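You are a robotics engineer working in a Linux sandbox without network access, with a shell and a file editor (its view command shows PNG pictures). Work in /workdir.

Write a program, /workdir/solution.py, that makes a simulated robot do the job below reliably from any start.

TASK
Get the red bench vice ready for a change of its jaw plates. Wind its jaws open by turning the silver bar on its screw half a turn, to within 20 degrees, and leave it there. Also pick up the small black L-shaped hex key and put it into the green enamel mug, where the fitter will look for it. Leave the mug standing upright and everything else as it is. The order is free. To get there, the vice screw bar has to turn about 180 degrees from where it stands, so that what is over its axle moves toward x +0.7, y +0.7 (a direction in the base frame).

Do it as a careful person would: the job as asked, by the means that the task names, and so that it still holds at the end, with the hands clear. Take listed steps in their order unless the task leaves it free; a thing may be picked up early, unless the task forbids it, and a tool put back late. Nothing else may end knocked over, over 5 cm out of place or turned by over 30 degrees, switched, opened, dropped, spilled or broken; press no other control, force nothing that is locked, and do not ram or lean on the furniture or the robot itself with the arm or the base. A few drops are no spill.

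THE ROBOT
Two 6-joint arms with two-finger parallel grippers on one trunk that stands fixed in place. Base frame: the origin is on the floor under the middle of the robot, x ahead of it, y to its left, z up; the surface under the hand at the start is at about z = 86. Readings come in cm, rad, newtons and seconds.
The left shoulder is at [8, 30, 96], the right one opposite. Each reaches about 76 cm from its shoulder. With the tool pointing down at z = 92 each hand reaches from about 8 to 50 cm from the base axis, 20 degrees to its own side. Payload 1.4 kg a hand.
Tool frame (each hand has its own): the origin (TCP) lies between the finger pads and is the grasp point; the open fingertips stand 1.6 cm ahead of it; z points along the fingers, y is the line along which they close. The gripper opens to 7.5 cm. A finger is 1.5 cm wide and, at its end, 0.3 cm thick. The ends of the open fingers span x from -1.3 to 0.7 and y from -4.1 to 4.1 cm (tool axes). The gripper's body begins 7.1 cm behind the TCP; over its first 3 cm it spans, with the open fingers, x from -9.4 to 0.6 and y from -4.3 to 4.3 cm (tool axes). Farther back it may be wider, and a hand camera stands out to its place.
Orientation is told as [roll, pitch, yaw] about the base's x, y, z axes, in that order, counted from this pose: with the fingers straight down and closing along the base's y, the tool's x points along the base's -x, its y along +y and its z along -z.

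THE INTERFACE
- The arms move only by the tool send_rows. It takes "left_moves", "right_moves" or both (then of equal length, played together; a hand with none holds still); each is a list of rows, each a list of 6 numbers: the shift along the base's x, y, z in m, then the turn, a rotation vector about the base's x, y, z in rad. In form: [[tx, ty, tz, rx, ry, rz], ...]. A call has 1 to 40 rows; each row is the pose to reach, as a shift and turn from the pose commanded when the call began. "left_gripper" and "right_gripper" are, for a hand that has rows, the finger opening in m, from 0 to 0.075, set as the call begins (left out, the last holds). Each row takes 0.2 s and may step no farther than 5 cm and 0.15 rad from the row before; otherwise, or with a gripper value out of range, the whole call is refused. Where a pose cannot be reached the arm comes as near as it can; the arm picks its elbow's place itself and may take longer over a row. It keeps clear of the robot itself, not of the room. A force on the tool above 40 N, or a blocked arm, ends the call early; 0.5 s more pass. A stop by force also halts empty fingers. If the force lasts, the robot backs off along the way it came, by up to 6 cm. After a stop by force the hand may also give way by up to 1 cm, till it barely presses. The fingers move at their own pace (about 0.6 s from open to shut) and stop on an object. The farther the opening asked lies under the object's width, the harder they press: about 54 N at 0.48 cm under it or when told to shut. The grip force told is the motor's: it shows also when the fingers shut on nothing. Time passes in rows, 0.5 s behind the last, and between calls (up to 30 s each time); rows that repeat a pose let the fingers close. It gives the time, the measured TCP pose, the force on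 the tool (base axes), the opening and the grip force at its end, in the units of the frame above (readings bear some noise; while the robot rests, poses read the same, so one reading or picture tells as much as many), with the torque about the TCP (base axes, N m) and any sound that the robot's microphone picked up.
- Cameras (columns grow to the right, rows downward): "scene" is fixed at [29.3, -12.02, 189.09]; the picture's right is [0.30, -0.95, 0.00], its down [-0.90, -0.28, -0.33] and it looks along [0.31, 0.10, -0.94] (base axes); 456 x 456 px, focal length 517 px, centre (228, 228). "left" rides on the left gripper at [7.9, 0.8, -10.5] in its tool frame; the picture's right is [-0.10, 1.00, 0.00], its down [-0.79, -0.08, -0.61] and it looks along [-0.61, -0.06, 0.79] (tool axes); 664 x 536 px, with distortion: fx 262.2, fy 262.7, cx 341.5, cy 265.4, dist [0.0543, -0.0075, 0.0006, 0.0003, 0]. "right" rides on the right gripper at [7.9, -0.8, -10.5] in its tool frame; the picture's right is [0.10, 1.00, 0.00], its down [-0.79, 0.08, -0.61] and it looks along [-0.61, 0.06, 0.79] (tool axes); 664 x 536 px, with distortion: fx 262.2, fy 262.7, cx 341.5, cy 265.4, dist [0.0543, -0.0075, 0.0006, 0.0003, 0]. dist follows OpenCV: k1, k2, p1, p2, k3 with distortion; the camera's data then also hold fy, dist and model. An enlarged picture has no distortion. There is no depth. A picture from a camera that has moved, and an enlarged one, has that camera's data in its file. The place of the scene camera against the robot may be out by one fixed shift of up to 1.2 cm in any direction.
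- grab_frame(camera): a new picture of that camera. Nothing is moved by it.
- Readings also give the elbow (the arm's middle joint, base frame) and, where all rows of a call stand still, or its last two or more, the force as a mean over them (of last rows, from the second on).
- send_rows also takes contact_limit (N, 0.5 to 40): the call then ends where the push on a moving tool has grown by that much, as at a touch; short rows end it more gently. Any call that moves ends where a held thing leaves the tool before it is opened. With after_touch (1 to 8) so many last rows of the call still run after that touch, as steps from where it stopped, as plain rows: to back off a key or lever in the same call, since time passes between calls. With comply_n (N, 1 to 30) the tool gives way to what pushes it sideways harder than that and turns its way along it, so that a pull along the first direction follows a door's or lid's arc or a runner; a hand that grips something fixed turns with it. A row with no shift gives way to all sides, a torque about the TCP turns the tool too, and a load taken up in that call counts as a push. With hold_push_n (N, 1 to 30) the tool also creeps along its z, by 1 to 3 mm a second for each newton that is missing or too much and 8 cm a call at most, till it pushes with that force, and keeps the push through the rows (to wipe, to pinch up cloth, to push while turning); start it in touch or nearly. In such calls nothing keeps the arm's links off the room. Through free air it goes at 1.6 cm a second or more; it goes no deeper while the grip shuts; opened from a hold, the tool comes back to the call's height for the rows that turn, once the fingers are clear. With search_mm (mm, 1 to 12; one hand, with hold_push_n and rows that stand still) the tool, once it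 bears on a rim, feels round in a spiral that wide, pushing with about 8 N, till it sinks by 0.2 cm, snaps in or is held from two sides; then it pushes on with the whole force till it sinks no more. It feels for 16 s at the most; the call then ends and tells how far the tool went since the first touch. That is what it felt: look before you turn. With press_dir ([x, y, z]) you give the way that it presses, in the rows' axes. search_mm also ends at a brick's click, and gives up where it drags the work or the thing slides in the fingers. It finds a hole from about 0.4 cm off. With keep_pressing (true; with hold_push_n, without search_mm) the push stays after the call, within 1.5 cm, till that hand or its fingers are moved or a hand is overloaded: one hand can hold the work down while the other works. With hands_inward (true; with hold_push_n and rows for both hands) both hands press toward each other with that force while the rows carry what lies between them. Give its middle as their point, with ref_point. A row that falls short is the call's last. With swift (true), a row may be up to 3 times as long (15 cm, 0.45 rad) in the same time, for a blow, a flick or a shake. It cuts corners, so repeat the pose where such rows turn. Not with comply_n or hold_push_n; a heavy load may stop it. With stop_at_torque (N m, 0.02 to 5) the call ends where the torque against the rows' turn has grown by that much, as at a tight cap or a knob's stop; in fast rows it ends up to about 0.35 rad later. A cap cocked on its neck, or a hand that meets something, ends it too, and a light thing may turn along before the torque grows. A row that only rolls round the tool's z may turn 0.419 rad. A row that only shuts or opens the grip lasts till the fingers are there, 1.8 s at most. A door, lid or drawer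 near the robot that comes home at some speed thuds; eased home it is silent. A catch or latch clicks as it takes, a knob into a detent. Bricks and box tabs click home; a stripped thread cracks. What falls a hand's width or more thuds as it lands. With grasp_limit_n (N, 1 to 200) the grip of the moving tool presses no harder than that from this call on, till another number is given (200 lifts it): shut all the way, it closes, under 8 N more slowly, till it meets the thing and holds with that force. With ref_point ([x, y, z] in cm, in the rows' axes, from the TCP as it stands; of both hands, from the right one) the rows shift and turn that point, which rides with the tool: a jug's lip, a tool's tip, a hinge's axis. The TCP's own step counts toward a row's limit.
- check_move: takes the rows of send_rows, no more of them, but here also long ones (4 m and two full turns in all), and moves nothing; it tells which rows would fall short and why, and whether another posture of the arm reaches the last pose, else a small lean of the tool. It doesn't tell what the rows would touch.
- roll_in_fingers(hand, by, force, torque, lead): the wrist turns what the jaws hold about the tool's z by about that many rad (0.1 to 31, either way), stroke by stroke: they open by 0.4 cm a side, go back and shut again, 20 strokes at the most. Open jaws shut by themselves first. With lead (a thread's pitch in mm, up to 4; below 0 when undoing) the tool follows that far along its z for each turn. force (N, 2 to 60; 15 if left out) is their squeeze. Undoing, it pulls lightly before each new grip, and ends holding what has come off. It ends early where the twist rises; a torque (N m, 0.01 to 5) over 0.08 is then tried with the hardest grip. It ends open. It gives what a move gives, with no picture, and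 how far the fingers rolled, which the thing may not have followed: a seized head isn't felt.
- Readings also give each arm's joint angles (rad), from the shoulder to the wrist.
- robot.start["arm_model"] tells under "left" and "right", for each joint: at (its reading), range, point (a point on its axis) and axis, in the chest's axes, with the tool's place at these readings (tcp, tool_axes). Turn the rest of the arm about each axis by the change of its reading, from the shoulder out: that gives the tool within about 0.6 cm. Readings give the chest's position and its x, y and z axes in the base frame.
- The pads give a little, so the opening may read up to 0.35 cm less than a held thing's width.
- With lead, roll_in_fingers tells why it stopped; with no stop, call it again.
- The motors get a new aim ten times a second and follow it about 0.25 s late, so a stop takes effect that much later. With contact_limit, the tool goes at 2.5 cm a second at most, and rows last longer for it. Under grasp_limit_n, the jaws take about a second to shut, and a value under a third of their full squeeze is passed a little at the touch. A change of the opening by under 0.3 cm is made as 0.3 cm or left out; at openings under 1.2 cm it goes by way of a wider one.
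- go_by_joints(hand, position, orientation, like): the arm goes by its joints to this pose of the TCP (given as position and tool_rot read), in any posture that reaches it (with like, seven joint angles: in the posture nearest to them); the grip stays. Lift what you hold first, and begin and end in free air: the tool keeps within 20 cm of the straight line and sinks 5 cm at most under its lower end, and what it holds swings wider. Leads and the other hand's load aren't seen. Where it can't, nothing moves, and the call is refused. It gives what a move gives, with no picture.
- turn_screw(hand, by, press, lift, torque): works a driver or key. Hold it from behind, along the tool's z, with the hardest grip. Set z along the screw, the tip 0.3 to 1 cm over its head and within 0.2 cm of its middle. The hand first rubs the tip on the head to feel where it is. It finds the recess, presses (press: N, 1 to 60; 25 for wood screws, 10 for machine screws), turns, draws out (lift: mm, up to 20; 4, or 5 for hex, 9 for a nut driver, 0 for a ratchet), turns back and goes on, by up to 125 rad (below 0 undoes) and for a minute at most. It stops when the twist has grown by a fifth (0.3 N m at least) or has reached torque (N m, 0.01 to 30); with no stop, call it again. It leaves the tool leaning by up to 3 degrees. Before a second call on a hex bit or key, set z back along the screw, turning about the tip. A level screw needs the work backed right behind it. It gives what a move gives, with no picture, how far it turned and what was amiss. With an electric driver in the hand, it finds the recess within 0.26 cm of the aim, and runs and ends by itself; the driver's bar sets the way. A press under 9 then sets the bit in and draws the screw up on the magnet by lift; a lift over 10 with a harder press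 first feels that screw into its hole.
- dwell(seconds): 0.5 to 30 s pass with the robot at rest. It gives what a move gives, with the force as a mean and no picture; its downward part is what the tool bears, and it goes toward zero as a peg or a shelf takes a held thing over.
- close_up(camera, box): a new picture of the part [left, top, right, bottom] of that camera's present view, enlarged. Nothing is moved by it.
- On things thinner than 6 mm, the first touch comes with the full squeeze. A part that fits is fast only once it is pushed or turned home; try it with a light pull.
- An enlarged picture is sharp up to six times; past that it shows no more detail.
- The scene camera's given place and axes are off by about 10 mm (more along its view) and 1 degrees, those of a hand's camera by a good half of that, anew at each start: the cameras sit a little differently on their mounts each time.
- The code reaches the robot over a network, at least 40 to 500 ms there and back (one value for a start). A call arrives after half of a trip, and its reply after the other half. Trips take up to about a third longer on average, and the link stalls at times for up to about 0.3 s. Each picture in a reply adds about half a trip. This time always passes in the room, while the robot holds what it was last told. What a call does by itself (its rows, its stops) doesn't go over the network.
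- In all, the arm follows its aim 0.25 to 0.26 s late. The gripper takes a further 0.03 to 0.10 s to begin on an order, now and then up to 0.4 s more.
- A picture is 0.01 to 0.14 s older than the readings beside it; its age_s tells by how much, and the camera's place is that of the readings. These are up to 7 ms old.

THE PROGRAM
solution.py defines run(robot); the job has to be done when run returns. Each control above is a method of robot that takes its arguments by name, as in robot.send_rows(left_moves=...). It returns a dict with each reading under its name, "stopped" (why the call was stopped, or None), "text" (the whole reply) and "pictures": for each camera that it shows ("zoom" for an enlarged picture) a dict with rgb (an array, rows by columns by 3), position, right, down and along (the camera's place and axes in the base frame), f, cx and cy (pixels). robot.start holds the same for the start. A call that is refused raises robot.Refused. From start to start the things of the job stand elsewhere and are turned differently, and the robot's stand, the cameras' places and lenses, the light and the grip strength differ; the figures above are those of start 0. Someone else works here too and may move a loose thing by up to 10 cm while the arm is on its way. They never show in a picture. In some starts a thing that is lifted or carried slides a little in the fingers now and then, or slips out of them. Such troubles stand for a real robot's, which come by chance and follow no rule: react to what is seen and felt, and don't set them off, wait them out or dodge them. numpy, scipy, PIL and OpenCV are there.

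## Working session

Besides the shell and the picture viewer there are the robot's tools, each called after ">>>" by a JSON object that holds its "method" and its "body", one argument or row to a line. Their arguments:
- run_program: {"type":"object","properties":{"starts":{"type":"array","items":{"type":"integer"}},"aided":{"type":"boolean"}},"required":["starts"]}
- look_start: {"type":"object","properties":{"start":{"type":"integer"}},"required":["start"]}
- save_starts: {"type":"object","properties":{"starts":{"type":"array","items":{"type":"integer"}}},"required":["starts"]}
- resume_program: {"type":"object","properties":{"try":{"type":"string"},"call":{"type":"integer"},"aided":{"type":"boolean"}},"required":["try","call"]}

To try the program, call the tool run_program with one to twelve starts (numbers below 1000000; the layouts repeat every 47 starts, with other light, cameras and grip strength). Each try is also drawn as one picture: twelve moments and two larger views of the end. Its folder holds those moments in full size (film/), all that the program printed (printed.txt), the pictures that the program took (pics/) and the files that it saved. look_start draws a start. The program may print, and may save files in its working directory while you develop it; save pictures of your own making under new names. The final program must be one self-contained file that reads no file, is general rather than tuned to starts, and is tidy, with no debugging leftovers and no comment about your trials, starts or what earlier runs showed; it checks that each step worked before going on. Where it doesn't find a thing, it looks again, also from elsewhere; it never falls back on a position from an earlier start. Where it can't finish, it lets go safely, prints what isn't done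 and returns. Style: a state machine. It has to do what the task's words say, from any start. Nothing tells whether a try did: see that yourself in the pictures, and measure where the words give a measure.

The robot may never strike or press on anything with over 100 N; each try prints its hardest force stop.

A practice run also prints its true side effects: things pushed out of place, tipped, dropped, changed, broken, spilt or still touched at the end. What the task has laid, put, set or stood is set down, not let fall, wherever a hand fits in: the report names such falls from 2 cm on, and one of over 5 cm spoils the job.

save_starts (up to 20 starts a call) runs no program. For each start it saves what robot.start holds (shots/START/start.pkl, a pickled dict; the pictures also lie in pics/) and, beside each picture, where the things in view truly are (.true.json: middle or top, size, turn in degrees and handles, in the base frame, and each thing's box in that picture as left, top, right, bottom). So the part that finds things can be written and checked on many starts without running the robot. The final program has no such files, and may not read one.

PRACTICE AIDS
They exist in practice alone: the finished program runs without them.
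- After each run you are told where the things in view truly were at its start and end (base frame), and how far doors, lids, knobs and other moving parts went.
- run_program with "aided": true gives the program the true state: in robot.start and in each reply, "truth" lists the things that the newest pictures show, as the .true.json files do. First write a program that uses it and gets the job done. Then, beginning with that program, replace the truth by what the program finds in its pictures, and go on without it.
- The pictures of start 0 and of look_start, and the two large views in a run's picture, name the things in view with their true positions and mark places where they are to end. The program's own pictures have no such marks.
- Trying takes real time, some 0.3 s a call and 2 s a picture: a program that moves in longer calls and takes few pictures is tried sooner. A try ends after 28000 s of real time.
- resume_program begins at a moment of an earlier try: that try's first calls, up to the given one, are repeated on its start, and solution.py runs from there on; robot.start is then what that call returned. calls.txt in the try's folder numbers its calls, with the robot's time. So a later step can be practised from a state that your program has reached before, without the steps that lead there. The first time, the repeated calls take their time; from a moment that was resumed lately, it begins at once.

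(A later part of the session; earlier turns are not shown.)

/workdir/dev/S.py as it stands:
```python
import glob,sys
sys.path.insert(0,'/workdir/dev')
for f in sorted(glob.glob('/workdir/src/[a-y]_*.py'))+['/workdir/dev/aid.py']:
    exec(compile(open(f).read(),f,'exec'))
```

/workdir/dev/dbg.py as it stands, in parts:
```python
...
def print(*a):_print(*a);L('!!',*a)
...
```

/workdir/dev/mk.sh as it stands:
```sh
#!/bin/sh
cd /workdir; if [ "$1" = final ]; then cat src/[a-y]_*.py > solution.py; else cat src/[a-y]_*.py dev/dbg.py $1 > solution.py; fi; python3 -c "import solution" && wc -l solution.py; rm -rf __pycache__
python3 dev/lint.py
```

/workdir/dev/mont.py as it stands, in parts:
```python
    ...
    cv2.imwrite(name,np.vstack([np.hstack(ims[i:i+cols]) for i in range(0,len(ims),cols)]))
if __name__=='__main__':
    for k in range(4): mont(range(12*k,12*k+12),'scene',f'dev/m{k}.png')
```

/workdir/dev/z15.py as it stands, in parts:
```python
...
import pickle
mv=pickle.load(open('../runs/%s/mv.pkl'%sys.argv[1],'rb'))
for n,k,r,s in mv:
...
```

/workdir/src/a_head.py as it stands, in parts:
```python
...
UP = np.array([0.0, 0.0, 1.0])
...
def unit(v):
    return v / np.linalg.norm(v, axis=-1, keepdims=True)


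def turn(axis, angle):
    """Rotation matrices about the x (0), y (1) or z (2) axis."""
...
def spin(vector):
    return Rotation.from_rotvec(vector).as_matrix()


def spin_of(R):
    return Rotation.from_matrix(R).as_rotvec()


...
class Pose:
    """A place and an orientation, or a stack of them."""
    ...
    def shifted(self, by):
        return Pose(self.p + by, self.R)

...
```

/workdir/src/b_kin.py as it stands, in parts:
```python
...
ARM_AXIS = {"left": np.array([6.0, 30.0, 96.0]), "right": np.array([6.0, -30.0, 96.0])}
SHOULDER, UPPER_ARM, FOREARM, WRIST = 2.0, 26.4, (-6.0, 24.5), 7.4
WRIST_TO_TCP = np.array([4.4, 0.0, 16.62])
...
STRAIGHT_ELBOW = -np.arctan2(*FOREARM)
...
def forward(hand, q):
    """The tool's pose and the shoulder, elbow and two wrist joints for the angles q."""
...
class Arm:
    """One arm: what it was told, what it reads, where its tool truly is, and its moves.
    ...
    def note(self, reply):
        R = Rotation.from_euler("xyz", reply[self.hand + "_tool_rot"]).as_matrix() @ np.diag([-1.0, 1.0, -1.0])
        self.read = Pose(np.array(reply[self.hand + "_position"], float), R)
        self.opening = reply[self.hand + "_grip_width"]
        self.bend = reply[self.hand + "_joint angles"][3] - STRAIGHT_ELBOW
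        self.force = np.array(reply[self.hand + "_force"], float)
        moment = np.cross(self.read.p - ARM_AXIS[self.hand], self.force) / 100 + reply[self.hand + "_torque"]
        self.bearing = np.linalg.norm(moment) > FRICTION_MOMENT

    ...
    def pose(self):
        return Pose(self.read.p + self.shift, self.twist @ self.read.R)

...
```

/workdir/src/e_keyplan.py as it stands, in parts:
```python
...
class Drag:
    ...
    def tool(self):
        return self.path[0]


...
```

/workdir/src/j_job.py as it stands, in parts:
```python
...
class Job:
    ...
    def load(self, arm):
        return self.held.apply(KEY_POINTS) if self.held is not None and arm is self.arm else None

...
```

```bash
cd /workdir/dev && cat > z20.py <<'E'
from S import *
import pickle
def P(r,h): return Pose(np.array(r[h+'_position']),Rotation.from_euler("xyz", r[h+"_tool_rot"]).as_matrix() @ np.diag([-1.0, 1.0, -1.0]))
def span(h,tool):
    wrist = tool.p - tool.R @ WRIST_TO_TCP - ARM_AXIS[h]
    M = turn(2, -np.arctan2(wrist[1], wrist[0])) @ tool.R
    pitch = np.arctan2(M[0, 2], M[2, 2])
    return np.hypot(np.hypot(*wrist[:2]) - SHOULDER - WRIST * np.sin(pitch),wrist[2] - WRIST * np.cos(pitch))
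if __name__=='__main__':
  mv=pickle.load(open('../runs/%s/mv.pkl'%sys.argv[1],'rb'));h=sys.argv[2];T=None
  for n,k,r,s in mv:
    if h+'_moves' not in k: continue
    row=np.array(k[h+'_moves'][-1]);p=P(r,h)
    T=p if T is None or s else Pose(T.p+100*row[:3],spin(row[3:])@T.R)
    e=r[h+'_joint angles'][3]-STRAIGHT_ELBOW;f=np.hypot(*FOREARM)
    if n<=int(sys.argv[3]):print(n,len(k[h+'_moves']),'sum-read',T.p-p.p,np.degrees(spin_of(T.R@p.R.T)).round(1),'span sum %.2f read %.2f joints %.2f'%(span(h,T),span(h,p),np.sqrt(UPPER_ARM**2+f*f+2*UPPER_ARM*f*np.cos(e))),'bend %.2f'%e)
E
python3 z20.py 040_start145 right 56; sed -n 43,50p ../runs/040_start145/calls.txt | cut -c1-300
```

```text
8 5 sum-read [0. 0. 0.] [0. 0. 0.] span sum 45.13 read 45.13 joints 45.15 bend 1.01
9 13 sum-read [-0.3   0.03  0.73] [-0.  -1.4  0.2] span sum 42.12 read 42.21 joints 42.17 bend 1.23
10 4 sum-read [-0.43  0.02  0.71] [-0.1 -1.6  0.2] span sum 40.90 read 41.05 joints 41.03 bend 1.30
13 13 sum-read [-0.31  0.05  0.04] [ 0.2  0.4 -0.2] span sum 35.55 read 35.55 joints 35.53 bend 1.62
14 3 sum-read [-0.3   0.01  0.28] [ 0.1  0.3 -0.3] span sum 34.56 read 34.44 joints 34.43 bend 1.68
21 13 sum-read [-0.03  0.01  0.24] [0.2 0.3 0.5] span sum 45.70 read 45.51 joints 45.52 bend 0.98
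22 8 sum-read [ 0.05 -0.06  0.11] [0.  0.4 0.5] span sum 49.89 read 49.72 joints 49.74 bend 0.54
25 3 sum-read [-0.08 -0.3   0.89] [ 0.8 -0.2  0.6] span sum 47.43 read 47.41 joints 47.43 bend 0.81
28 4 sum-read [-0.11 -0.11  0.1 ] [ 0.   0.7 -0.2] span sum 49.93 read 49.76 joints 49.78 bend 0.54
31 5 sum-read [-0.   -0.09 -0.01] [ 0.7  0.9 -0.1] span sum 50.21 read 50.03 joints 50.03 bend 0.50
34 4 sum-read [ 0.16 -0.22  1.12] [ 0.8 -0.3  0.2] span sum 49.01 read 48.89 joints 48.91 bend 0.65
37 4 sum-read [-0.06 -0.09  0.94] [1.1 0.1 0.3] span sum 48.43 read 48.43 joints 48.43 bend 0.71
38 4 sum-read [-0.07 -0.07  0.91] [1.2 0.1 0.3] span sum 48.43 read 48.44 joints 48.44 bend 0.71
39 4 sum-read [-0.04  0.14  1.67] [ 1.3 -0.9 -0.2] span sum 49.29 read 49.11 joints 49.08 bend 0.63
40 4 sum-read [-0.03  0.1   0.7 ] [ 0.4  0.1 -0.3] span sum 50.50 read 50.12 joints 50.12 bend 0.48
43 17 sum-read [-0.11 -0.23  0.88] [ 0.8 -0.9 -0.1] span sum 51.17 read 51.31 joints 51.31 bend 0.22
44 9 sum-read [ 0.28 -0.25  1.27] [ 0.7 -1.9 -0.1] span sum 51.67 read 51.60 joints 51.61 bend 0.04
49 7 sum-read [-0.35 -0.62 -0.46] [ 0.3 -1.7 -1. ] span sum 50.35 read 51.25 joints 51.24 bend -0.24
51 2 sum-read [ 0.76 -0.13  2.51] [ 0.3 -1.2 -0.4] span sum 52.85 read 51.56 joints 51.55 bend -0.11
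52 3 sum-read [ 0.81 -0.09  5.84] [ 0.4 -1.8 -0.3] span sum 54.00 read 51.55 joints 51.56 bend -0.10
53 3 sum-read [ 0.84 -0.06  8.81] [ 0.4 -2.1 -0.4] span sum 55.29 read 51.58 joints 51.60 bend -0.06
54 4 sum-read [ 0.26 -0.15  5.15] [ 0.2 -2.  -0.3] span sum 53.01 read 51.33 joints 51.33 bend -0.21
56 2 sum-read [ 1.55 -0.01 10.03] [ 0.4 -2.2 -0.4] span sum 56.55 read 51.60 joints 51.59 bend -0.07
43 106.6 s send_rows
44 109.0 s send_rows
45 110.1 s dwell
46 110.2 s grab_frame
47 111.7 s dwell
48 111.8 s grab_frame
49 114.9 s send_rows
50 115.0 s grab_frame
```

```bash
cd /workdir/dev && cat > exp41.py <<'E'
def run(robot):
    a=Arm(robot,'right');print('bend',a.bend)
    def raw(poses):
        rows=[[*((s.p-a.told.p)/100).tolist(),*spin_of(s.R@a.told.R.T).tolist()] for s in poses]
        r=robot.send_rows(right_moves=rows);a.note(r);a.told=a.read if 'out of reach' in r['text'] else poses[-1]
        print('  %d bend %.2f'%(len(rows),a.bend),np.array(r['right_joint angles']),a.read.p,r['text'][:260] if 'reach' in r['text'] else '')
    def about(point,axis,angle,pose): return Pose(point,spin(axis*angle))@pose.shifted(-point)
    for rep in range(3):
        _,(sh,_,wr,_)=forward('right',a.q);ax=unit(np.cross(UP,wr-sh))
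        if rep==0: raw([about(sh,ax,-t,a.told) for t in (.05,.1,.15)])
        for _ in range(2):
            _,(sh,_,wr,_)=forward('right',a.q);out=unit(wr-sh)
            raw([a.told.shifted(out*t) for t in (.4,.6,.6,.6)])
        _,(sh,_,wr,_)=forward('right',a.q);a.told=a.told
        over=(a.told.p-a.read.p)@out;print('over',over)
        raw([about(wr,ax,t,a.told).shifted(-out*d) for t,d in ((.14,0),(.28,over),(.42,over+.3),(.5,over+1.5),(.5,over+3))])
        if a.bend>.1:break
        _,(sh,_,wr,_)=forward('right',a.q)
        raw([about(wr,ax,-t,a.told) for t in np.arange(.1,.51,.1)])
E
cd ..; dev/mk.sh dev/exp41.py
```

```text
2145 solution.py
long lines 29
```

>>> {"method": "resume_program", "body": {
  "try": "040_start145",
  "call": 49
}}

```text
start 145: the program ran to its end; ended at 134 s after 13 calls; force stops 0; side effects: hex key is still touched; picture: runs/041_start145/film.png
truly, at the start (base frame, cm): vice screw bar middle [68.6, 9.2, 90.6], turned to 0.0 degrees (shut 0.0, open 200.0); hex key middle [59.9, -11.7, 87.0], turned -51.0 degrees; mug top [81.1, -20.6, 86.4], turned 86.0 degrees; shop rag middle [61.9, -36.4, 86.3], its own corners [[52.0, -38.5, 86.1], [52.5, -38.9, 86.3], [52.6, -38.6, 86.4], [52.6, -38.0, 86.6]], 27% lying open; hardness sample middle [59.8, -11.7, 86.7], turned -45.0 degrees; drills drawer middle [72.0, -22.5, 73.1], slid to 0.0 (shut 0.0, open 41.6); enamel mug middle [81.2, -19.1, 90.0], turned 86.0 degrees; vice jaw middle [73.9, 3.9, 93.0], slid to 0.0 (shut 0.0, open 8.0); clamps drawer middle [26.0, -68.4, 73.1], slid to 0.0 (shut 0.0, open 41.6)
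truly, at the end (base frame, cm): vice screw bar middle [68.6, 9.2, 90.6], turned to 0.0 degrees (shut 0.0, open 200.0); hex key middle [79.4, -22.7, 103.0], turned 69.0 degrees; mug top [81.1, -20.6, 86.4], turned 86.0 degrees; enamel mug middle [81.2, -19.1, 90.0], turned 86.0 degrees; hardened punch middle [93.1, -15.3, 88.5], turned -45.0 degrees; hardness sample middle [59.9, -11.8, 86.7], turned -44.0 degrees; shop rag middle [61.9, -36.4, 86.3], its own corners [[52.0, -38.5, 86.1], [52.5, -38.9, 86.3], [52.6, -38.6, 86.4], [52.6, -38.0, 86.6]], 27% lying open; vice jaw middle [73.9, 3.9, 93.0], slid to 0.0 (shut 0.0, open 8.0); drills drawer middle [72.0, -22.5, 73.1], slid to 0.0 (shut 0.0, open 41.6); hammer middle [83.8, -55.5, 87.6], turned -125.0 degrees
truly, parts that move: vice screw bar turns from 0 (shut) to 200 (open) degrees: 0 at the start, 0 to 0 on the way, 0 at the end; drills drawer slides from 0 (shut) to 416 (open) mm: 0 at the start, 0 to 0 on the way, 0 at the end; vice jaw slides from 0 (shut) to 80 (open) mm: 0 at the start, 0 to 0 on the way, 0 at the end; clamps drawer slides from 0 (shut) to 416 (open) mm: 0 at the start, 0 to 0 on the way, 0 at the end
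bend -0.2431710078601731
  3 bend -0.24 [0.13 1.2  0.   0.   0.33 1.86 0.72] [ 77.15 -22.43 117.87] 
  4 bend -0.23 [0.13 1.2  0.   0.01 0.3  1.85 0.72] [ 77.31 -22.45 118.04] 
  4 bend -0.17 [0.13 1.19 0.   0.07 0.25 1.85 0.72] [ 77.97 -22.46 117.1 ] 
over 1.1164294753431945
  5 bend -0.21 [0.13 1.19 0.   0.03 0.82 1.85 0.72] [ 73.17 -23.2  105.94] 
  5 bend -0.21 [0.13 1.19 0.   0.03 0.4  1.87 0.73] [ 77.1  -22.75 115.59] 
  4 bend -0.21 [0.13 1.19 0.   0.03 0.4  1.87 0.73] [ 77.1  -22.75 115.57] 
  4 bend -0.21 [0.13 1.19 0.   0.03 0.4  1.87 0.73] [ 77.1  -22.75 115.57] 
over 0.7074588672905103
  5 bend -0.21 [0.13 1.19 0.   0.03 0.83 1.86 0.73] [ 73.14 -23.28 105.88] 
  5 bend -0.21 [0.13 1.19 0.   0.03 0.47 1.88 0.74] [ 76.72 -22.84 113.78] 
  4 bend -0.21 [0.13 1.19 0.   0.03 0.47 1.88 0.74] [ 76.71 -22.83 113.8 ] 
  4 bend -0.21 [0.13 1.19 0.   0.03 0.47 1.88 0.74] [ 76.71 -22.83 113.8 ] 
over -0.182806224860342
  5 bend -0.21 [0.13 1.19 0.   0.03 0.79 1.87 0.74] [ 73.61 -23.26 106.64] 
  5 bend -0.04 [0.13 1.15 0.   0.2  0.38 1.87 0.74] [ 77.75 -22.64 110.96] t: 134.4
left_position: [25.28, 30.07, 100.12]
left_tool_rot: [0.003, -0.08, 0.002]
left_force: [0.1, 0.0, 0.6]
left_torque: [0.0, 0.01, -0.01]
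left_grip_width: 7.5
left_grasp_force: 0.1
left_joint angles: [-0.002, -0.204, 0.0, 1.913, 1.354, 1.574, 0.0]
left_e
```

```bash
cd /workdir && ls src dev && wc -l src/*.py && cat src/a_head.py src/b_kin.py
```

```text
dev:
S.py
_e.py
aid.py
dbg.py
ex1.py
ex2.py
ex3.py
ex4.py
exp1.py
exp2.py
exp3.py
exp40.py
exp41.py
f1.py
f2.py
h1.py
h2.py
h3.py
h4.py
k0.py
k1.py
kin.py
lay.py
lint.py
lv.py
m0.png
m1.png
m2.png
m3.png
mk.sh
mont.py
moved.py
mv.py
mv2.py
ov.py
ov2.py
p1.py
p10.py
p11.py
p12.py
p2.py
p3.py
p4.py
p5.py
p6.py
p7.py
p8.py
p9.py
r1.py
s1.py
s2.py
s3.py
s4.py
search1.py
search2.py
sub.py
t.png
t0.py
t2.png
tile.py
tri.py
v1.py
v2.py
z1.py
z10.py
z11.py
z12.py
z13.py
z14.py
z15.py
z16.py
z17.py
z18.py
z19.py
z2.py
z20.py
z3.py
z4.py
z5.py
z6.py
z7.py
z8.py
z9.py

src:
a_head.py
b_kin.py
c_world.py
d_barplan.py
e_keyplan.py
f_vision.py
g_shapes.py
h_scene.py
i_cameras.py
j_job.py
    94 src/a_head.py
   256 src/b_kin.py
   144 src/c_world.py
    77 src/d_barplan.py
   339 src/e_keyplan.py
   305 src/f_vision.py
    59 src/g_shapes.py
   172 src/h_scene.py
   105 src/i_cameras.py
   508 src/j_job.py
  2059 total
"""Winds the bench vice open by half a turn and puts the hex key into the enamel mug.

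Lengths are in cm and angles in rad, in the robot's base frame unless a name says otherwise.
"""
from collections import Counter
from dataclasses import dataclass, field, replace
from enum import Enum, auto
from itertools import product, takewhile

import cv2
import numpy as np
from scipy import ndimage
from scipy.optimize import linprog
from scipy.spatial.transform import Rotation

rad = np.radians
UP = np.array([0.0, 0.0, 1.0])
HANDS = ("left", "right")


class Trouble(Exception):
    """A step did not work out."""


def unit(v):
    return v / np.linalg.norm(v, axis=-1, keepdims=True)


def turn(axis, angle):
    """Rotation matrices about the x (0), y (1) or z (2) axis."""
    angle = np.asarray(angle, float)
    i, j = (axis + 1) % 3, (axis + 2) % 3
    R = np.zeros(angle.shape + (3, 3))
    R[..., axis, axis] = 1
    R[..., i, i] = R[..., j, j] = np.cos(angle)
    R[..., j, i] = np.sin(angle)
    R[..., i, j] = -np.sin(angle)
    return R


def spin(vector):
    return Rotation.from_rotvec(vector).as_matrix()


def spin_of(R):
    return Rotation.from_matrix(R).as_rotvec()


def wrap(angle, period=2 * np.pi):
    return (angle + period / 2) % period - period / 2


def grid(*axes):
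    """All combinations of the given values, as one flat array for each axis."""
    return [a.ravel() for a in np.meshgrid(*axes, indexing="ij")]


@dataclass
class Pose:
    """A place and an orientation, or a stack of them."""
    p: np.ndarray
    R: np.ndarray

    def __matmul__(self, other):
        return Pose(self.p + (self.R @ other.p[..., None])[..., 0], self.R @ other.R)

    def __getitem__(self, index):
        return Pose(self.p[index], self.R[index])

    def inverse(self):
        R = np.swapaxes(self.R, -1, -2)
        return Pose(-(R @ self.p[..., None])[..., 0], R)

    def apply(self, points):
        return self.p[..., None, :] + points @ np.swapaxes(self.R, -1, -2)

    def local(self, points):
        return (points - self.p) @ self.R

    def shifted(self, by):
        return Pose(self.p + by, self.R)

    @property
    def yaw(self):
        return np.arctan2(self.R[1, 0], self.R[0, 0])


ORIGIN = Pose(np.zeros(3), np.eye(3))


def angle_between(first, second):
    return np.linalg.norm(spin_of(first.R @ second.R.T))


# ------------------------------------------------------------------ the arms

ARM_AXIS = {"left": np.array([6.0, 30.0, 96.0]), "right": np.array([6.0, -30.0, 96.0])}
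SHOULDER, UPPER_ARM, FOREARM, WRIST = 2.0, 26.4, (-6.0, 24.5), 7.4
WRIST_TO_TCP = np.array([4.4, 0.0, 16.62])
JOINT_LOW = np.array([-2.58, -1.536, 0.035, -1.536, -1.536, -2.059])
JOINT_HIGH = np.array([2.58, 2.059, 3.054, 1.536, 1.536, 2.059])
STRAIGHT_ELBOW = -np.arctan2(*FOREARM)
LEAST_BEND = 0.27           # an elbow that is straighter than this may snap through and lock
PARKED = np.array([0.0, -0.2, 1.92, 1.36, 0.0, 0.0])
LOOKING_AHEAD = np.array([0.0, -0.2, 1.55, 0.0, 0.0, 0.0])
FRICTION_LAG = rad([0.25, 0.7, 0.42, 0.28, 0.33, 0.24])
FRICTION_MOMENT = 3.4       # N m about the shoulder; more than this means that the hand bears on something
TIP_Z, TIP_HALF, TIP_THICK, FINGER_SLANT = 1.6, 0.6, 0.3, 0.87
CAMERA_PLACE = np.array([7.9, 0.0, -10.5])


def other_hand(hand):
    return HANDS[1 - HANDS.index(hand)]


def parked(hand, outward):
    """The parked posture, swung outward by so much."""
    return np.r_[outward if hand == "left" else -outward, PARKED[1:]]


def forward(hand, q):
    """The tool's pose and the shoulder, elbow and two wrist joints for the angles q."""
    R0 = turn(2, q[..., 0])
    R1 = R0 @ turn(1, q[..., 1])
    R2 = R1 @ turn(1, q[..., 2])
    R3 = R2 @ turn(1, q[..., 3])
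    R = R3 @ turn(0, q[..., 4]) @ turn(2, q[..., 5])
    shoulder = ARM_AXIS[hand] + SHOULDER * R0[..., 0]
    elbow = shoulder + UPPER_ARM * R1[..., 2]
    pitch = elbow + FOREARM[0] * R2[..., 0] + FOREARM[1] * R2[..., 2]
    wrist = pitch + WRIST * R3[..., 2]
    return Pose(wrist + R @ WRIST_TO_TCP, R), (shoulder, elbow, pitch, wrist)


def inverse(hand, tool, least_bend=0.0):
    """Joint angles for the tool's pose, and how far they stay from the limits (below 0: out of reach)."""
    wrist = tool.p - tool.R @ WRIST_TO_TCP - ARM_AXIS[hand]
    base = np.arctan2(wrist[..., 1], wrist[..., 0])
    M = turn(2, -base) @ tool.R
    pitch = np.arctan2(M[..., 0, 2], M[..., 2, 2]) % (2 * np.pi)
    out = np.hypot(wrist[..., 0], wrist[..., 1]) - SHOULDER - WRIST * np.sin(pitch)
    up = wrist[..., 2] - WRIST * np.cos(pitch)
    fore, span = np.hypot(*FOREARM), np.hypot(out, up)
    bend = np.arccos(np.clip((span ** 2 - UPPER_ARM ** 2 - fore ** 2) / (2 * UPPER_ARM * fore), -1, np.cos(least_bend)))
    shoulder = np.arctan2(out, up) - np.arctan2(fore * np.sin(bend), UPPER_ARM + fore * np.cos(bend))
    elbow = bend + STRAIGHT_ELBOW
    q = np.stack([base, shoulder, elbow, pitch - shoulder - elbow, -np.arcsin(np.clip(M[..., 1, 2], -1, 1)),
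                  np.arctan2(M[..., 1, 0], M[..., 1, 1])], -1)
    slack = np.minimum(q - JOINT_LOW, JOINT_HIGH - q).min(-1)
    return q, np.minimum(slack, (UPPER_ARM + fore - 0.15 - span) / 8)


def postures_within(hand, low, high, seed=0):
    """Some thousands of postures, clear of the joints' limits, that have the tool within a box; and the tool's poses."""
    q = np.random.default_rng(seed).uniform(JOINT_LOW + 0.15, JOINT_HIGH - 0.15, (400000, 6))
    tool = forward(hand, q)[0]
    within = ((tool.p > low) & (tool.p < high)).all(1) & (inverse(hand, tool)[1] > 0.14)
    return q[within], tool[within]


def finger_balls(opening):
    """Balls (x, y, z, radius) in the tool frame that fill the ends of the fingers."""
    profile = [(0.45, 1.45, 0.15), (-0.5, 1.45, 0.15), (0.45, 0.7, 0.2), (-1.1, 0.7, 0.2),
               (0.35, -0.3, 0.3), (-1.9, -0.3, 0.3), (0.25, -1.4, 0.4), (-2.7, -1.4, 0.4),
               (0.1, -2.8, 0.6), (-3.8, -2.8, 0.6)]
    return np.array([(x, side * (opening / 2 + r), z, r) for side in (-1, 1) for x, z, r in profile])


def hand_balls(hand, opening):
    """Balls that fill the rest of the hand, with its camera."""
    balls = [(x, side * (opening / 2 + 1.1), -5.9, 1.2) for side in (-1, 1) for x in (-0.4, -4.4, -8.8)]
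    balls += [(x, side * 2.9, -8.6, 1.7) for side in (-1, 1) for x in (-0.9, -4.4, -7.9)]
    balls += [(-4.4, 0, -12, 3.4), (-4.4, 0, -16.6, 4.2), (2.5, 0, -13, 0.9), (5.5, 0, -13, 0.9)]
    return np.array(balls + [(9.2, 0.9 if hand == "left" else -0.9, -12.3, 1.8)])


def arm_balls(hand, q, opening, fingers=True):
    """Centres and radii of balls that fill the arm at the joint angles q."""
    tool, (_, elbow, pitch, wrist) = forward(hand, q)
    balls = hand_balls(hand, opening)
    if fingers:
        balls = np.vstack([balls, finger_balls(opening)])
    links = np.stack([(pitch + wrist) / 2, pitch, 0.7 * pitch + 0.3 * elbow, 0.4 * pitch + 0.6 * elbow], -2)
    return np.concatenate([tool.apply(balls[:, :3]), links], -2), np.r_[balls[:, 3], 4.5, 4.5, 4.0, 4.0]


def split(start, goal, shift, angle):
    """Poses along the straight way to the goal, in steps of at most the given shift and angle."""
    rotation = spin_of(goal.R @ start.R.T)
    steps = int(max(np.linalg.norm(goal.p - start.p) / shift, np.linalg.norm(rotation) / angle)) + 1
    return [Pose(start.p + (goal.p - start.p) * t, spin(rotation * t) @ start.R)
            for t in np.arange(1, steps + 1) / steps]


def nearest_joints(hand, tool):
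    """Joint angles that bring the fingertips to their place, with the tool turned as the wrist allows."""
    tip = tool.p + TIP_Z * tool.R[:, 2]
    for _ in range(4):
        q = np.clip(inverse(hand, tool, LEAST_BEND)[0], JOINT_LOW + 0.02, JOINT_HIGH - 0.02)
        R = forward(hand, q)[0].R
        tool = Pose(tip - TIP_Z * R[:, 2], R)
    return q


class Arm:
    """One arm: what it was told, what it reads, where its tool truly is, and its moves.

    Each joint trails its command by its friction, so fine moves add that lag to the command.
    """

    def __init__(self, robot, hand):
        self.robot, self.hand = robot, hand
        self.note(robot.start)
        self.told = self.read
        self.side = np.zeros(6)                         # the way in which each joint last moved
        self.shift, self.twist = np.zeros(3), np.eye(3)  # from the tool as it is read to the true one
        self.sighted = (None, self.read)                # what the camera last found, and from where
        self.pressing = False                           # whether the command lies beyond something touched
        self.way_out = None                             # where the tool has to go before it can travel

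    def note(self, reply):
        R = Rotation.from_euler("xyz", reply[self.hand + "_tool_rot"]).as_matrix() @ np.diag([-1.0, 1.0, -1.0])
        self.read = Pose(np.array(reply[self.hand + "_position"], float), R)
        self.opening = reply[self.hand + "_grip_width"]
        self.bend = reply[self.hand + "_joint angles"][3] - STRAIGHT_ELBOW
        self.force = np.array(reply[self.hand + "_force"], float)
        moment = np.cross(self.read.p - ARM_AXIS[self.hand], self.force) / 100 + reply[self.hand + "_torque"]
        self.bearing = np.linalg.norm(moment) > FRICTION_MOMENT

    @property
    def q(self):
        return inverse(self.hand, self.read)[0]

    @property
    def folded(self):
        return np.abs(self.q - PARKED)[1:].max() < 0.1

    @property
    def pose(self):
        return Pose(self.read.p + self.shift, self.twist @ self.read.R)

    def correct(self, pose):
        """Takes note that the tool truly has this pose."""
        self.shift, self.twist = pose.p - self.read.p, pose.R @ self.read.R.T

    def joints_for(self, goal):
        return nearest_joints(self.hand, Pose(goal.p - self.shift, self.twist.T @ goal.R))

    def off(self, goal):
        """How far the fingertips are from where they are in the goal."""
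        return np.linalg.norm(goal.p - self.pose.p + TIP_Z * (goal.R - self.pose.R)[:, 2])

    def send(self, poses, opening=None, stretching=False):
        """Commands the poses one after the other; unless it is stretching, the arm has to get near the last."""
        steps, last, grip = [], self.told, {}
        for pose in poses:
            steps += split(last, pose, 4.5, 0.14)
            last = pose
        if opening is not None:
            grip[self.hand + "_gripper"] = opening / 100
        while steps:
            rows = [[*((s.p - self.told.p) / 100).tolist(), *spin_of(s.R @ self.told.R.T).tolist()] for s in steps[:40]]
            rows = list(takewhile(lambda row: max(map(abs, row)) < 1.45, rows))
            reply = self.robot.send_rows(**{self.hand + "_moves": rows}, **grip)
            self.note(reply)
            if reply["stopped"]:
                self.pressing, self.told = False, self.read
                raise Trouble("the %s arm was stopped: %s" % (self.hand, reply["stopped"]))
            self.told, steps = steps[len(rows) - 1], steps[len(rows):]
            if "out of reach" in reply["text"]:
                self.told = self.read
                if not stretching and np.linalg.norm(last.p - self.read.p) > 2.5:
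                    raise Trouble("the %s arm fell short" % self.hand)
            if self.bend < -0.15:
                self.pressing = False
                raise Trouble("the %s elbow has locked" % self.hand)

    def ease_elbow(self):
        """Bends a straight or locked elbow the right way: the arm stretches out, then draws in while it sinks."""
        _, (shoulder, _, wrist, _) = forward(self.hand, self.q)
        for far, high in ((1, 1), (0, 3), (0, 3), (-1, -3)):
            self.send(split(self.read, self.read.shifted(far * unit(wrist - shoulder) + high * UP), 1.1, 0.1), stretching=True)

    def anchor(self):
        """In free air, counts the next move from the readings, so that no error is carried along."""
        if self.bend < 0.03 and not self.pressing:
            self.ease_elbow()
        if not (self.pressing or self.bearing):
            self.told = forward(self.hand, self.q + FRICTION_LAG * self.side)[0]

    def follow(self, goals, pressing=False):
        """Moves through nearby poses, with each joint's friction allowed for."""
        self.anchor()
        q = inverse(self.hand, self.told)[0] - FRICTION_LAG * self.side
        poses = []
        for goal in goals:
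            ahead = self.joints_for(goal)
            self.side = np.clip(self.side + (ahead - q) / rad(0.06), -1, 1)
            poses.append(forward(self.hand, ahead + FRICTION_LAG * self.side)[0])
            q = ahead
        self.send(poses + poses[-1:])
        self.pressing = pressing

    def slide(self, goal, step=1.5, pressing=False):
        """Moves the tool straight to the goal."""
        self.follow(split(self.pose, goal, step, 0.08), pressing)

    def reach(self, goal, within=0.15, step=1.5):
        """Moves the tool straight to the goal, and corrects what is left."""
        self.slide(goal, step)
        for _ in range(3):
            if within < self.off(goal) < 2.5 and not self.bearing:
                self.slide(goal)
        if self.off(goal) > within + 1.0:
            raise Trouble("the %s hand did not get to its place" % self.hand)

    def sweep(self, qs, opening=None):
        """Follows a dense path of joint angles."""
        path = forward(self.hand, qs)[0]
        length = np.maximum(np.linalg.norm(np.diff(path.p, axis=0), axis=1) / 3.0,
                            np.linalg.norm(spin_of(path.R[1:] @ np.swapaxes(path.R[:-1], 1, 2)), axis=1) / 0.11)
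        along = np.r_[0, np.cumsum(length + 1e-6)]
        marks = np.linspace(0, along[-1], int(along[-1]) + 2)[1:]
        rows = forward(self.hand, np.stack([np.interp(marks, along, column) for column in qs.T], -1))[0]
        self.anchor()
        self.send([rows[i] for i in range(len(marks))], opening)
        self.side, self.pressing = np.clip((qs[-1] - self.q) / FRICTION_LAG, -1, 1), False
        if np.linalg.norm(self.told.p - self.read.p) > 4:
            raise Trouble("the %s arm was held up on its way" % self.hand)

    def touch_down(self, goal):
        """Lowers the tool in small steps until the fingertips bear on what they are to rest on at the goal."""
        heights = []
        for depth in np.arange(-0.4, 2.5, 0.3):
            self.follow([goal.shifted(-depth * UP)], pressing=True)
            heights.append(self.read.p[2])
            if depth > 0.3 and heights[-3] - heights[-1] < 0.25:
                self.follow([goal.shifted(-(depth + 0.8) * UP)], pressing=True)
                return self.correct(self.pose.shifted(UP * (goal.p[2] - self.pose.p[2])))
        raise Trouble("the fingers found nothing under them")

    def back_out(self):
        if self.way_out is not None:
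            self.slide(self.way_out)
        self.way_out = None

    def grip(self, opening):
        self.send([self.told] * 4, opening)
```

```bash
cd /workdir && cat dev/mk.sh && cat dev/z20.py && cat dev/dbg.py && ls runs | tail -20
```

```text
#!/bin/sh
cd /workdir; if [ "$1" = final ]; then cat src/[a-y]_*.py > solution.py; else cat src/[a-y]_*.py dev/dbg.py $1 > solution.py; fi; python3 -c "import solution" && wc -l solution.py; rm -rf __pycache__
python3 dev/lint.py
from S import *
import pickle
def P(r,h): return Pose(np.array(r[h+'_position']),Rotation.from_euler("xyz", r[h+"_tool_rot"]).as_matrix() @ np.diag([-1.0, 1.0, -1.0]))
def span(h,tool):
    wrist = tool.p - tool.R @ WRIST_TO_TCP - ARM_AXIS[h]
    M = turn(2, -np.arctan2(wrist[1], wrist[0])) @ tool.R
    pitch = np.arctan2(M[0, 2], M[2, 2])
    return np.hypot(np.hypot(*wrist[:2]) - SHOULDER - WRIST * np.sin(pitch),wrist[2] - WRIST * np.cos(pitch))
if __name__=='__main__':
  mv=pickle.load(open('../runs/%s/mv.pkl'%sys.argv[1],'rb'));h=sys.argv[2];T=None
  for n,k,r,s in mv:
    if h+'_moves' not in k: continue
    row=np.array(k[h+'_moves'][-1]);p=P(r,h)
    T=p if T is None or s else Pose(T.p+100*row[:3],spin(row[3:])@T.R)
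    e=r[h+'_joint angles'][3]-STRAIGHT_ELBOW;f=np.hypot(*FOREARM)
    if n<=int(sys.argv[3]):print(n,len(k[h+'_moves']),'sum-read',T.p-p.p,np.degrees(spin_of(T.R@p.R.T)).round(1),'span sum %.2f read %.2f joints %.2f'%(span(h,T),span(h,p),np.sqrt(UPPER_ARM**2+f*f+2*UPPER_ARM*f*np.cos(e))),'bend %.2f'%e)
# ---- development hooks (not part of the final program)
import pickle,time
np.set_printoptions(precision=2,suppress=True,linewidth=200)
MV=[]
G=dict(n=0,truth={},job=None,t=0)
def L(*a): open('log.txt','a').write(' '.join(str(x) for x in a)+'\n')
class Spy:
    def __init__(s,r):
        s.r=r;s.start=r.start;s.Refused=r.Refused;s.see(r.start);s.calls=0
    def see(s,rep):
        for t in rep.get('truth') or []:G['truth'][t['name']]=t
        G['t']=rep.get('t',G['t']);G['reply']=rep
    def __getattr__(s,n):
        def f(**k):
            rep=getattr(s.r,n)(**k);s.see(rep);s.calls+=1
            if n=='send_rows':
                MV.append((s.calls,k,{x:rep[x] for x in rep if x.startswith(('left','right'))},rep['stopped']));pickle.dump(MV,open('mv.pkl','wb'))
                h='left' if 'left_moves' in k else 'right';a=G['job'].arms[h]
                open('moves.txt','a').write('%d t%.0f %s rows %d last %s pos %s F %s w %.2f %s\n'%(s.calls,rep['t'],h[0],len(k[h+'_moves']),np.array(k[h+'_moves'][-1][:3])*100,np.array(rep[h+'_position']),np.array(rep[h+'_force']),rep[h+'_grip_width'],rep['stopped'] or ''))
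            return rep
        return f
def save(view,shapes,pose,tag,before=None):
    G['n']+=1
    im=np.ascontiguousarray(np.clip(view.rgb[...,::-1]*np.where(view.seen>0,1,.7)[...,None],0,255).astype('u1'))
    for p,col in((before,(255,0,255)),(pose,(0,255,255))):
        if p is not None:
            for s in shapes:
                for x,y in view.project(p.apply(s.edges(view,p,6)[0])): cv2.circle(im,(int(round(x)),int(round(y))),1 if p is pose else 0,col,-1)
    for c,t in(((0,0,0),3),((0,255,255),1)):cv2.putText(im,'%d %s'%(G['n'],tag),(3,18),0,.6,c,t)
    cv2.imwrite('o%03d.jpg'%G['n'],im);return G['n']
def plain(x):
    if isinstance(x,(Pose,View,Prior,Shape,World)):return (type(x).__name__,{k:(v.astype('u1') if k=='rgb' else plain(v)) for k,v in vars(x).items()})
    if isinstance(x,(list,tuple)):return [plain(v) for v in x]
    return x
_locate=locate
def locate(view,shapes,prior,*a):
    f=_locate(view,shapes,prior,*a);n=save(view,shapes,f.pose,'%s %s'%(f.quality,f.share),prior.pose);o=prior.offset(f.pose)
    pickle.dump(plain([view,shapes,prior,*a]),open('o%03d.pkl'%n,'wb'))
    L('   fit',n,sys._getframe(1).f_code.co_name,'q',f.quality,'sh',f.share,'s %.2f'%f.score,'d',o[:3],np.degrees(o[3:]).round(1),'prior %.1f'%prior.spread[0]);return f
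import sys
_fk=find_key
def find_key(view,world,middle,reach):
    f=_fk(view,world,middle,reach);n=save(view,[KEY],f and f.pose,'key %.2f'%(f.score if f else 0));pickle.dump(plain([view,world,middle,reach]),open('o%03d.pkl'%n,'wb'))
    L('   findkey',n,reach,f and '%.2f %s yaw %.0f'%(f.score,f.pose.p,np.degrees(f.pose.yaw)));return f
_km=key_in_mug
def key_in_mug(view,mug):
    s=_km(view,mug);L('   inmug',save(view,[MUG_RIM],on_bench(mug),'mug %.2f'%s),'%.2f'%s,mug);return s
_fb=find_bar
def find_bar(view,vice,e):
    a=_fb(view,vice,e);L('   bar',save(view,[BAR],vice@Pose(np.zeros(3),turn(0,-a)),'bar'),'exp %.0f got %.1f'%(np.degrees(e),np.degrees(a)),'true',G['truth'].get('vice screw bar',{}).get('now'));return a
_step=Job.step
def step(self,state):
    G['job']=self;L(state.name,'t%.0f'%G['t'],'call',self.robot.calls);t=time.process_time();r=_step(self,state)
    g=self.plan
    if state.name=='APPROACH_KEY' and isinstance(g,Drag):L('   drag',g.hand,g.path.p[0],g.path.p[-1]-g.path.p[0],'cost %.1f'%g.cost)
    elif state.name in('APPROACH_KEY','OFFER_KEY') and g:L('   grasp',g.hand,'at',g.held.local(pinch_of(g.held).p).round(1),'leg in tool',pinch_of(g.held).R[:,0],'y.z %.2f'%g.tool.R[2,1],'open %.1f bite %.2f cost %.1f'%(g.opening,g.bite,g.cost))
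    if self.arm and state.name!='SURVEY':L('   arm',self.arm.hand[0],'shift',self.arm.shift,'twist',np.degrees(spin_of(self.arm.twist)).round(1),'scene',self.cameras.scene_shift,'w %.2f'%self.arm.opening,'cpu %.0f'%(time.process_time()-t))
    pickle.dump(plain(self.world),open('world%03d.pkl'%self.robot.calls,'wb'))
    return r
Job.step=step
_pl=Job.placing
def pl(self):
    p=_pl(self);L('   placing',p and 'lift %.1f cost %.1f'%(p.lift,p.cost));return p
Job.placing=pl
_print=print
def print(*a):_print(*a);L('!!',*a)
def run(robot): Job(Spy(robot)).run()
039_start129
039_start130
039_start131
039_start132
039_start133
039_start134
039_start95
040_start130
040_start136
040_start137
040_start138
040_start139
040_start140
040_start141
040_start142
040_start143
040_start144
040_start145
040_start148
041_start145
```

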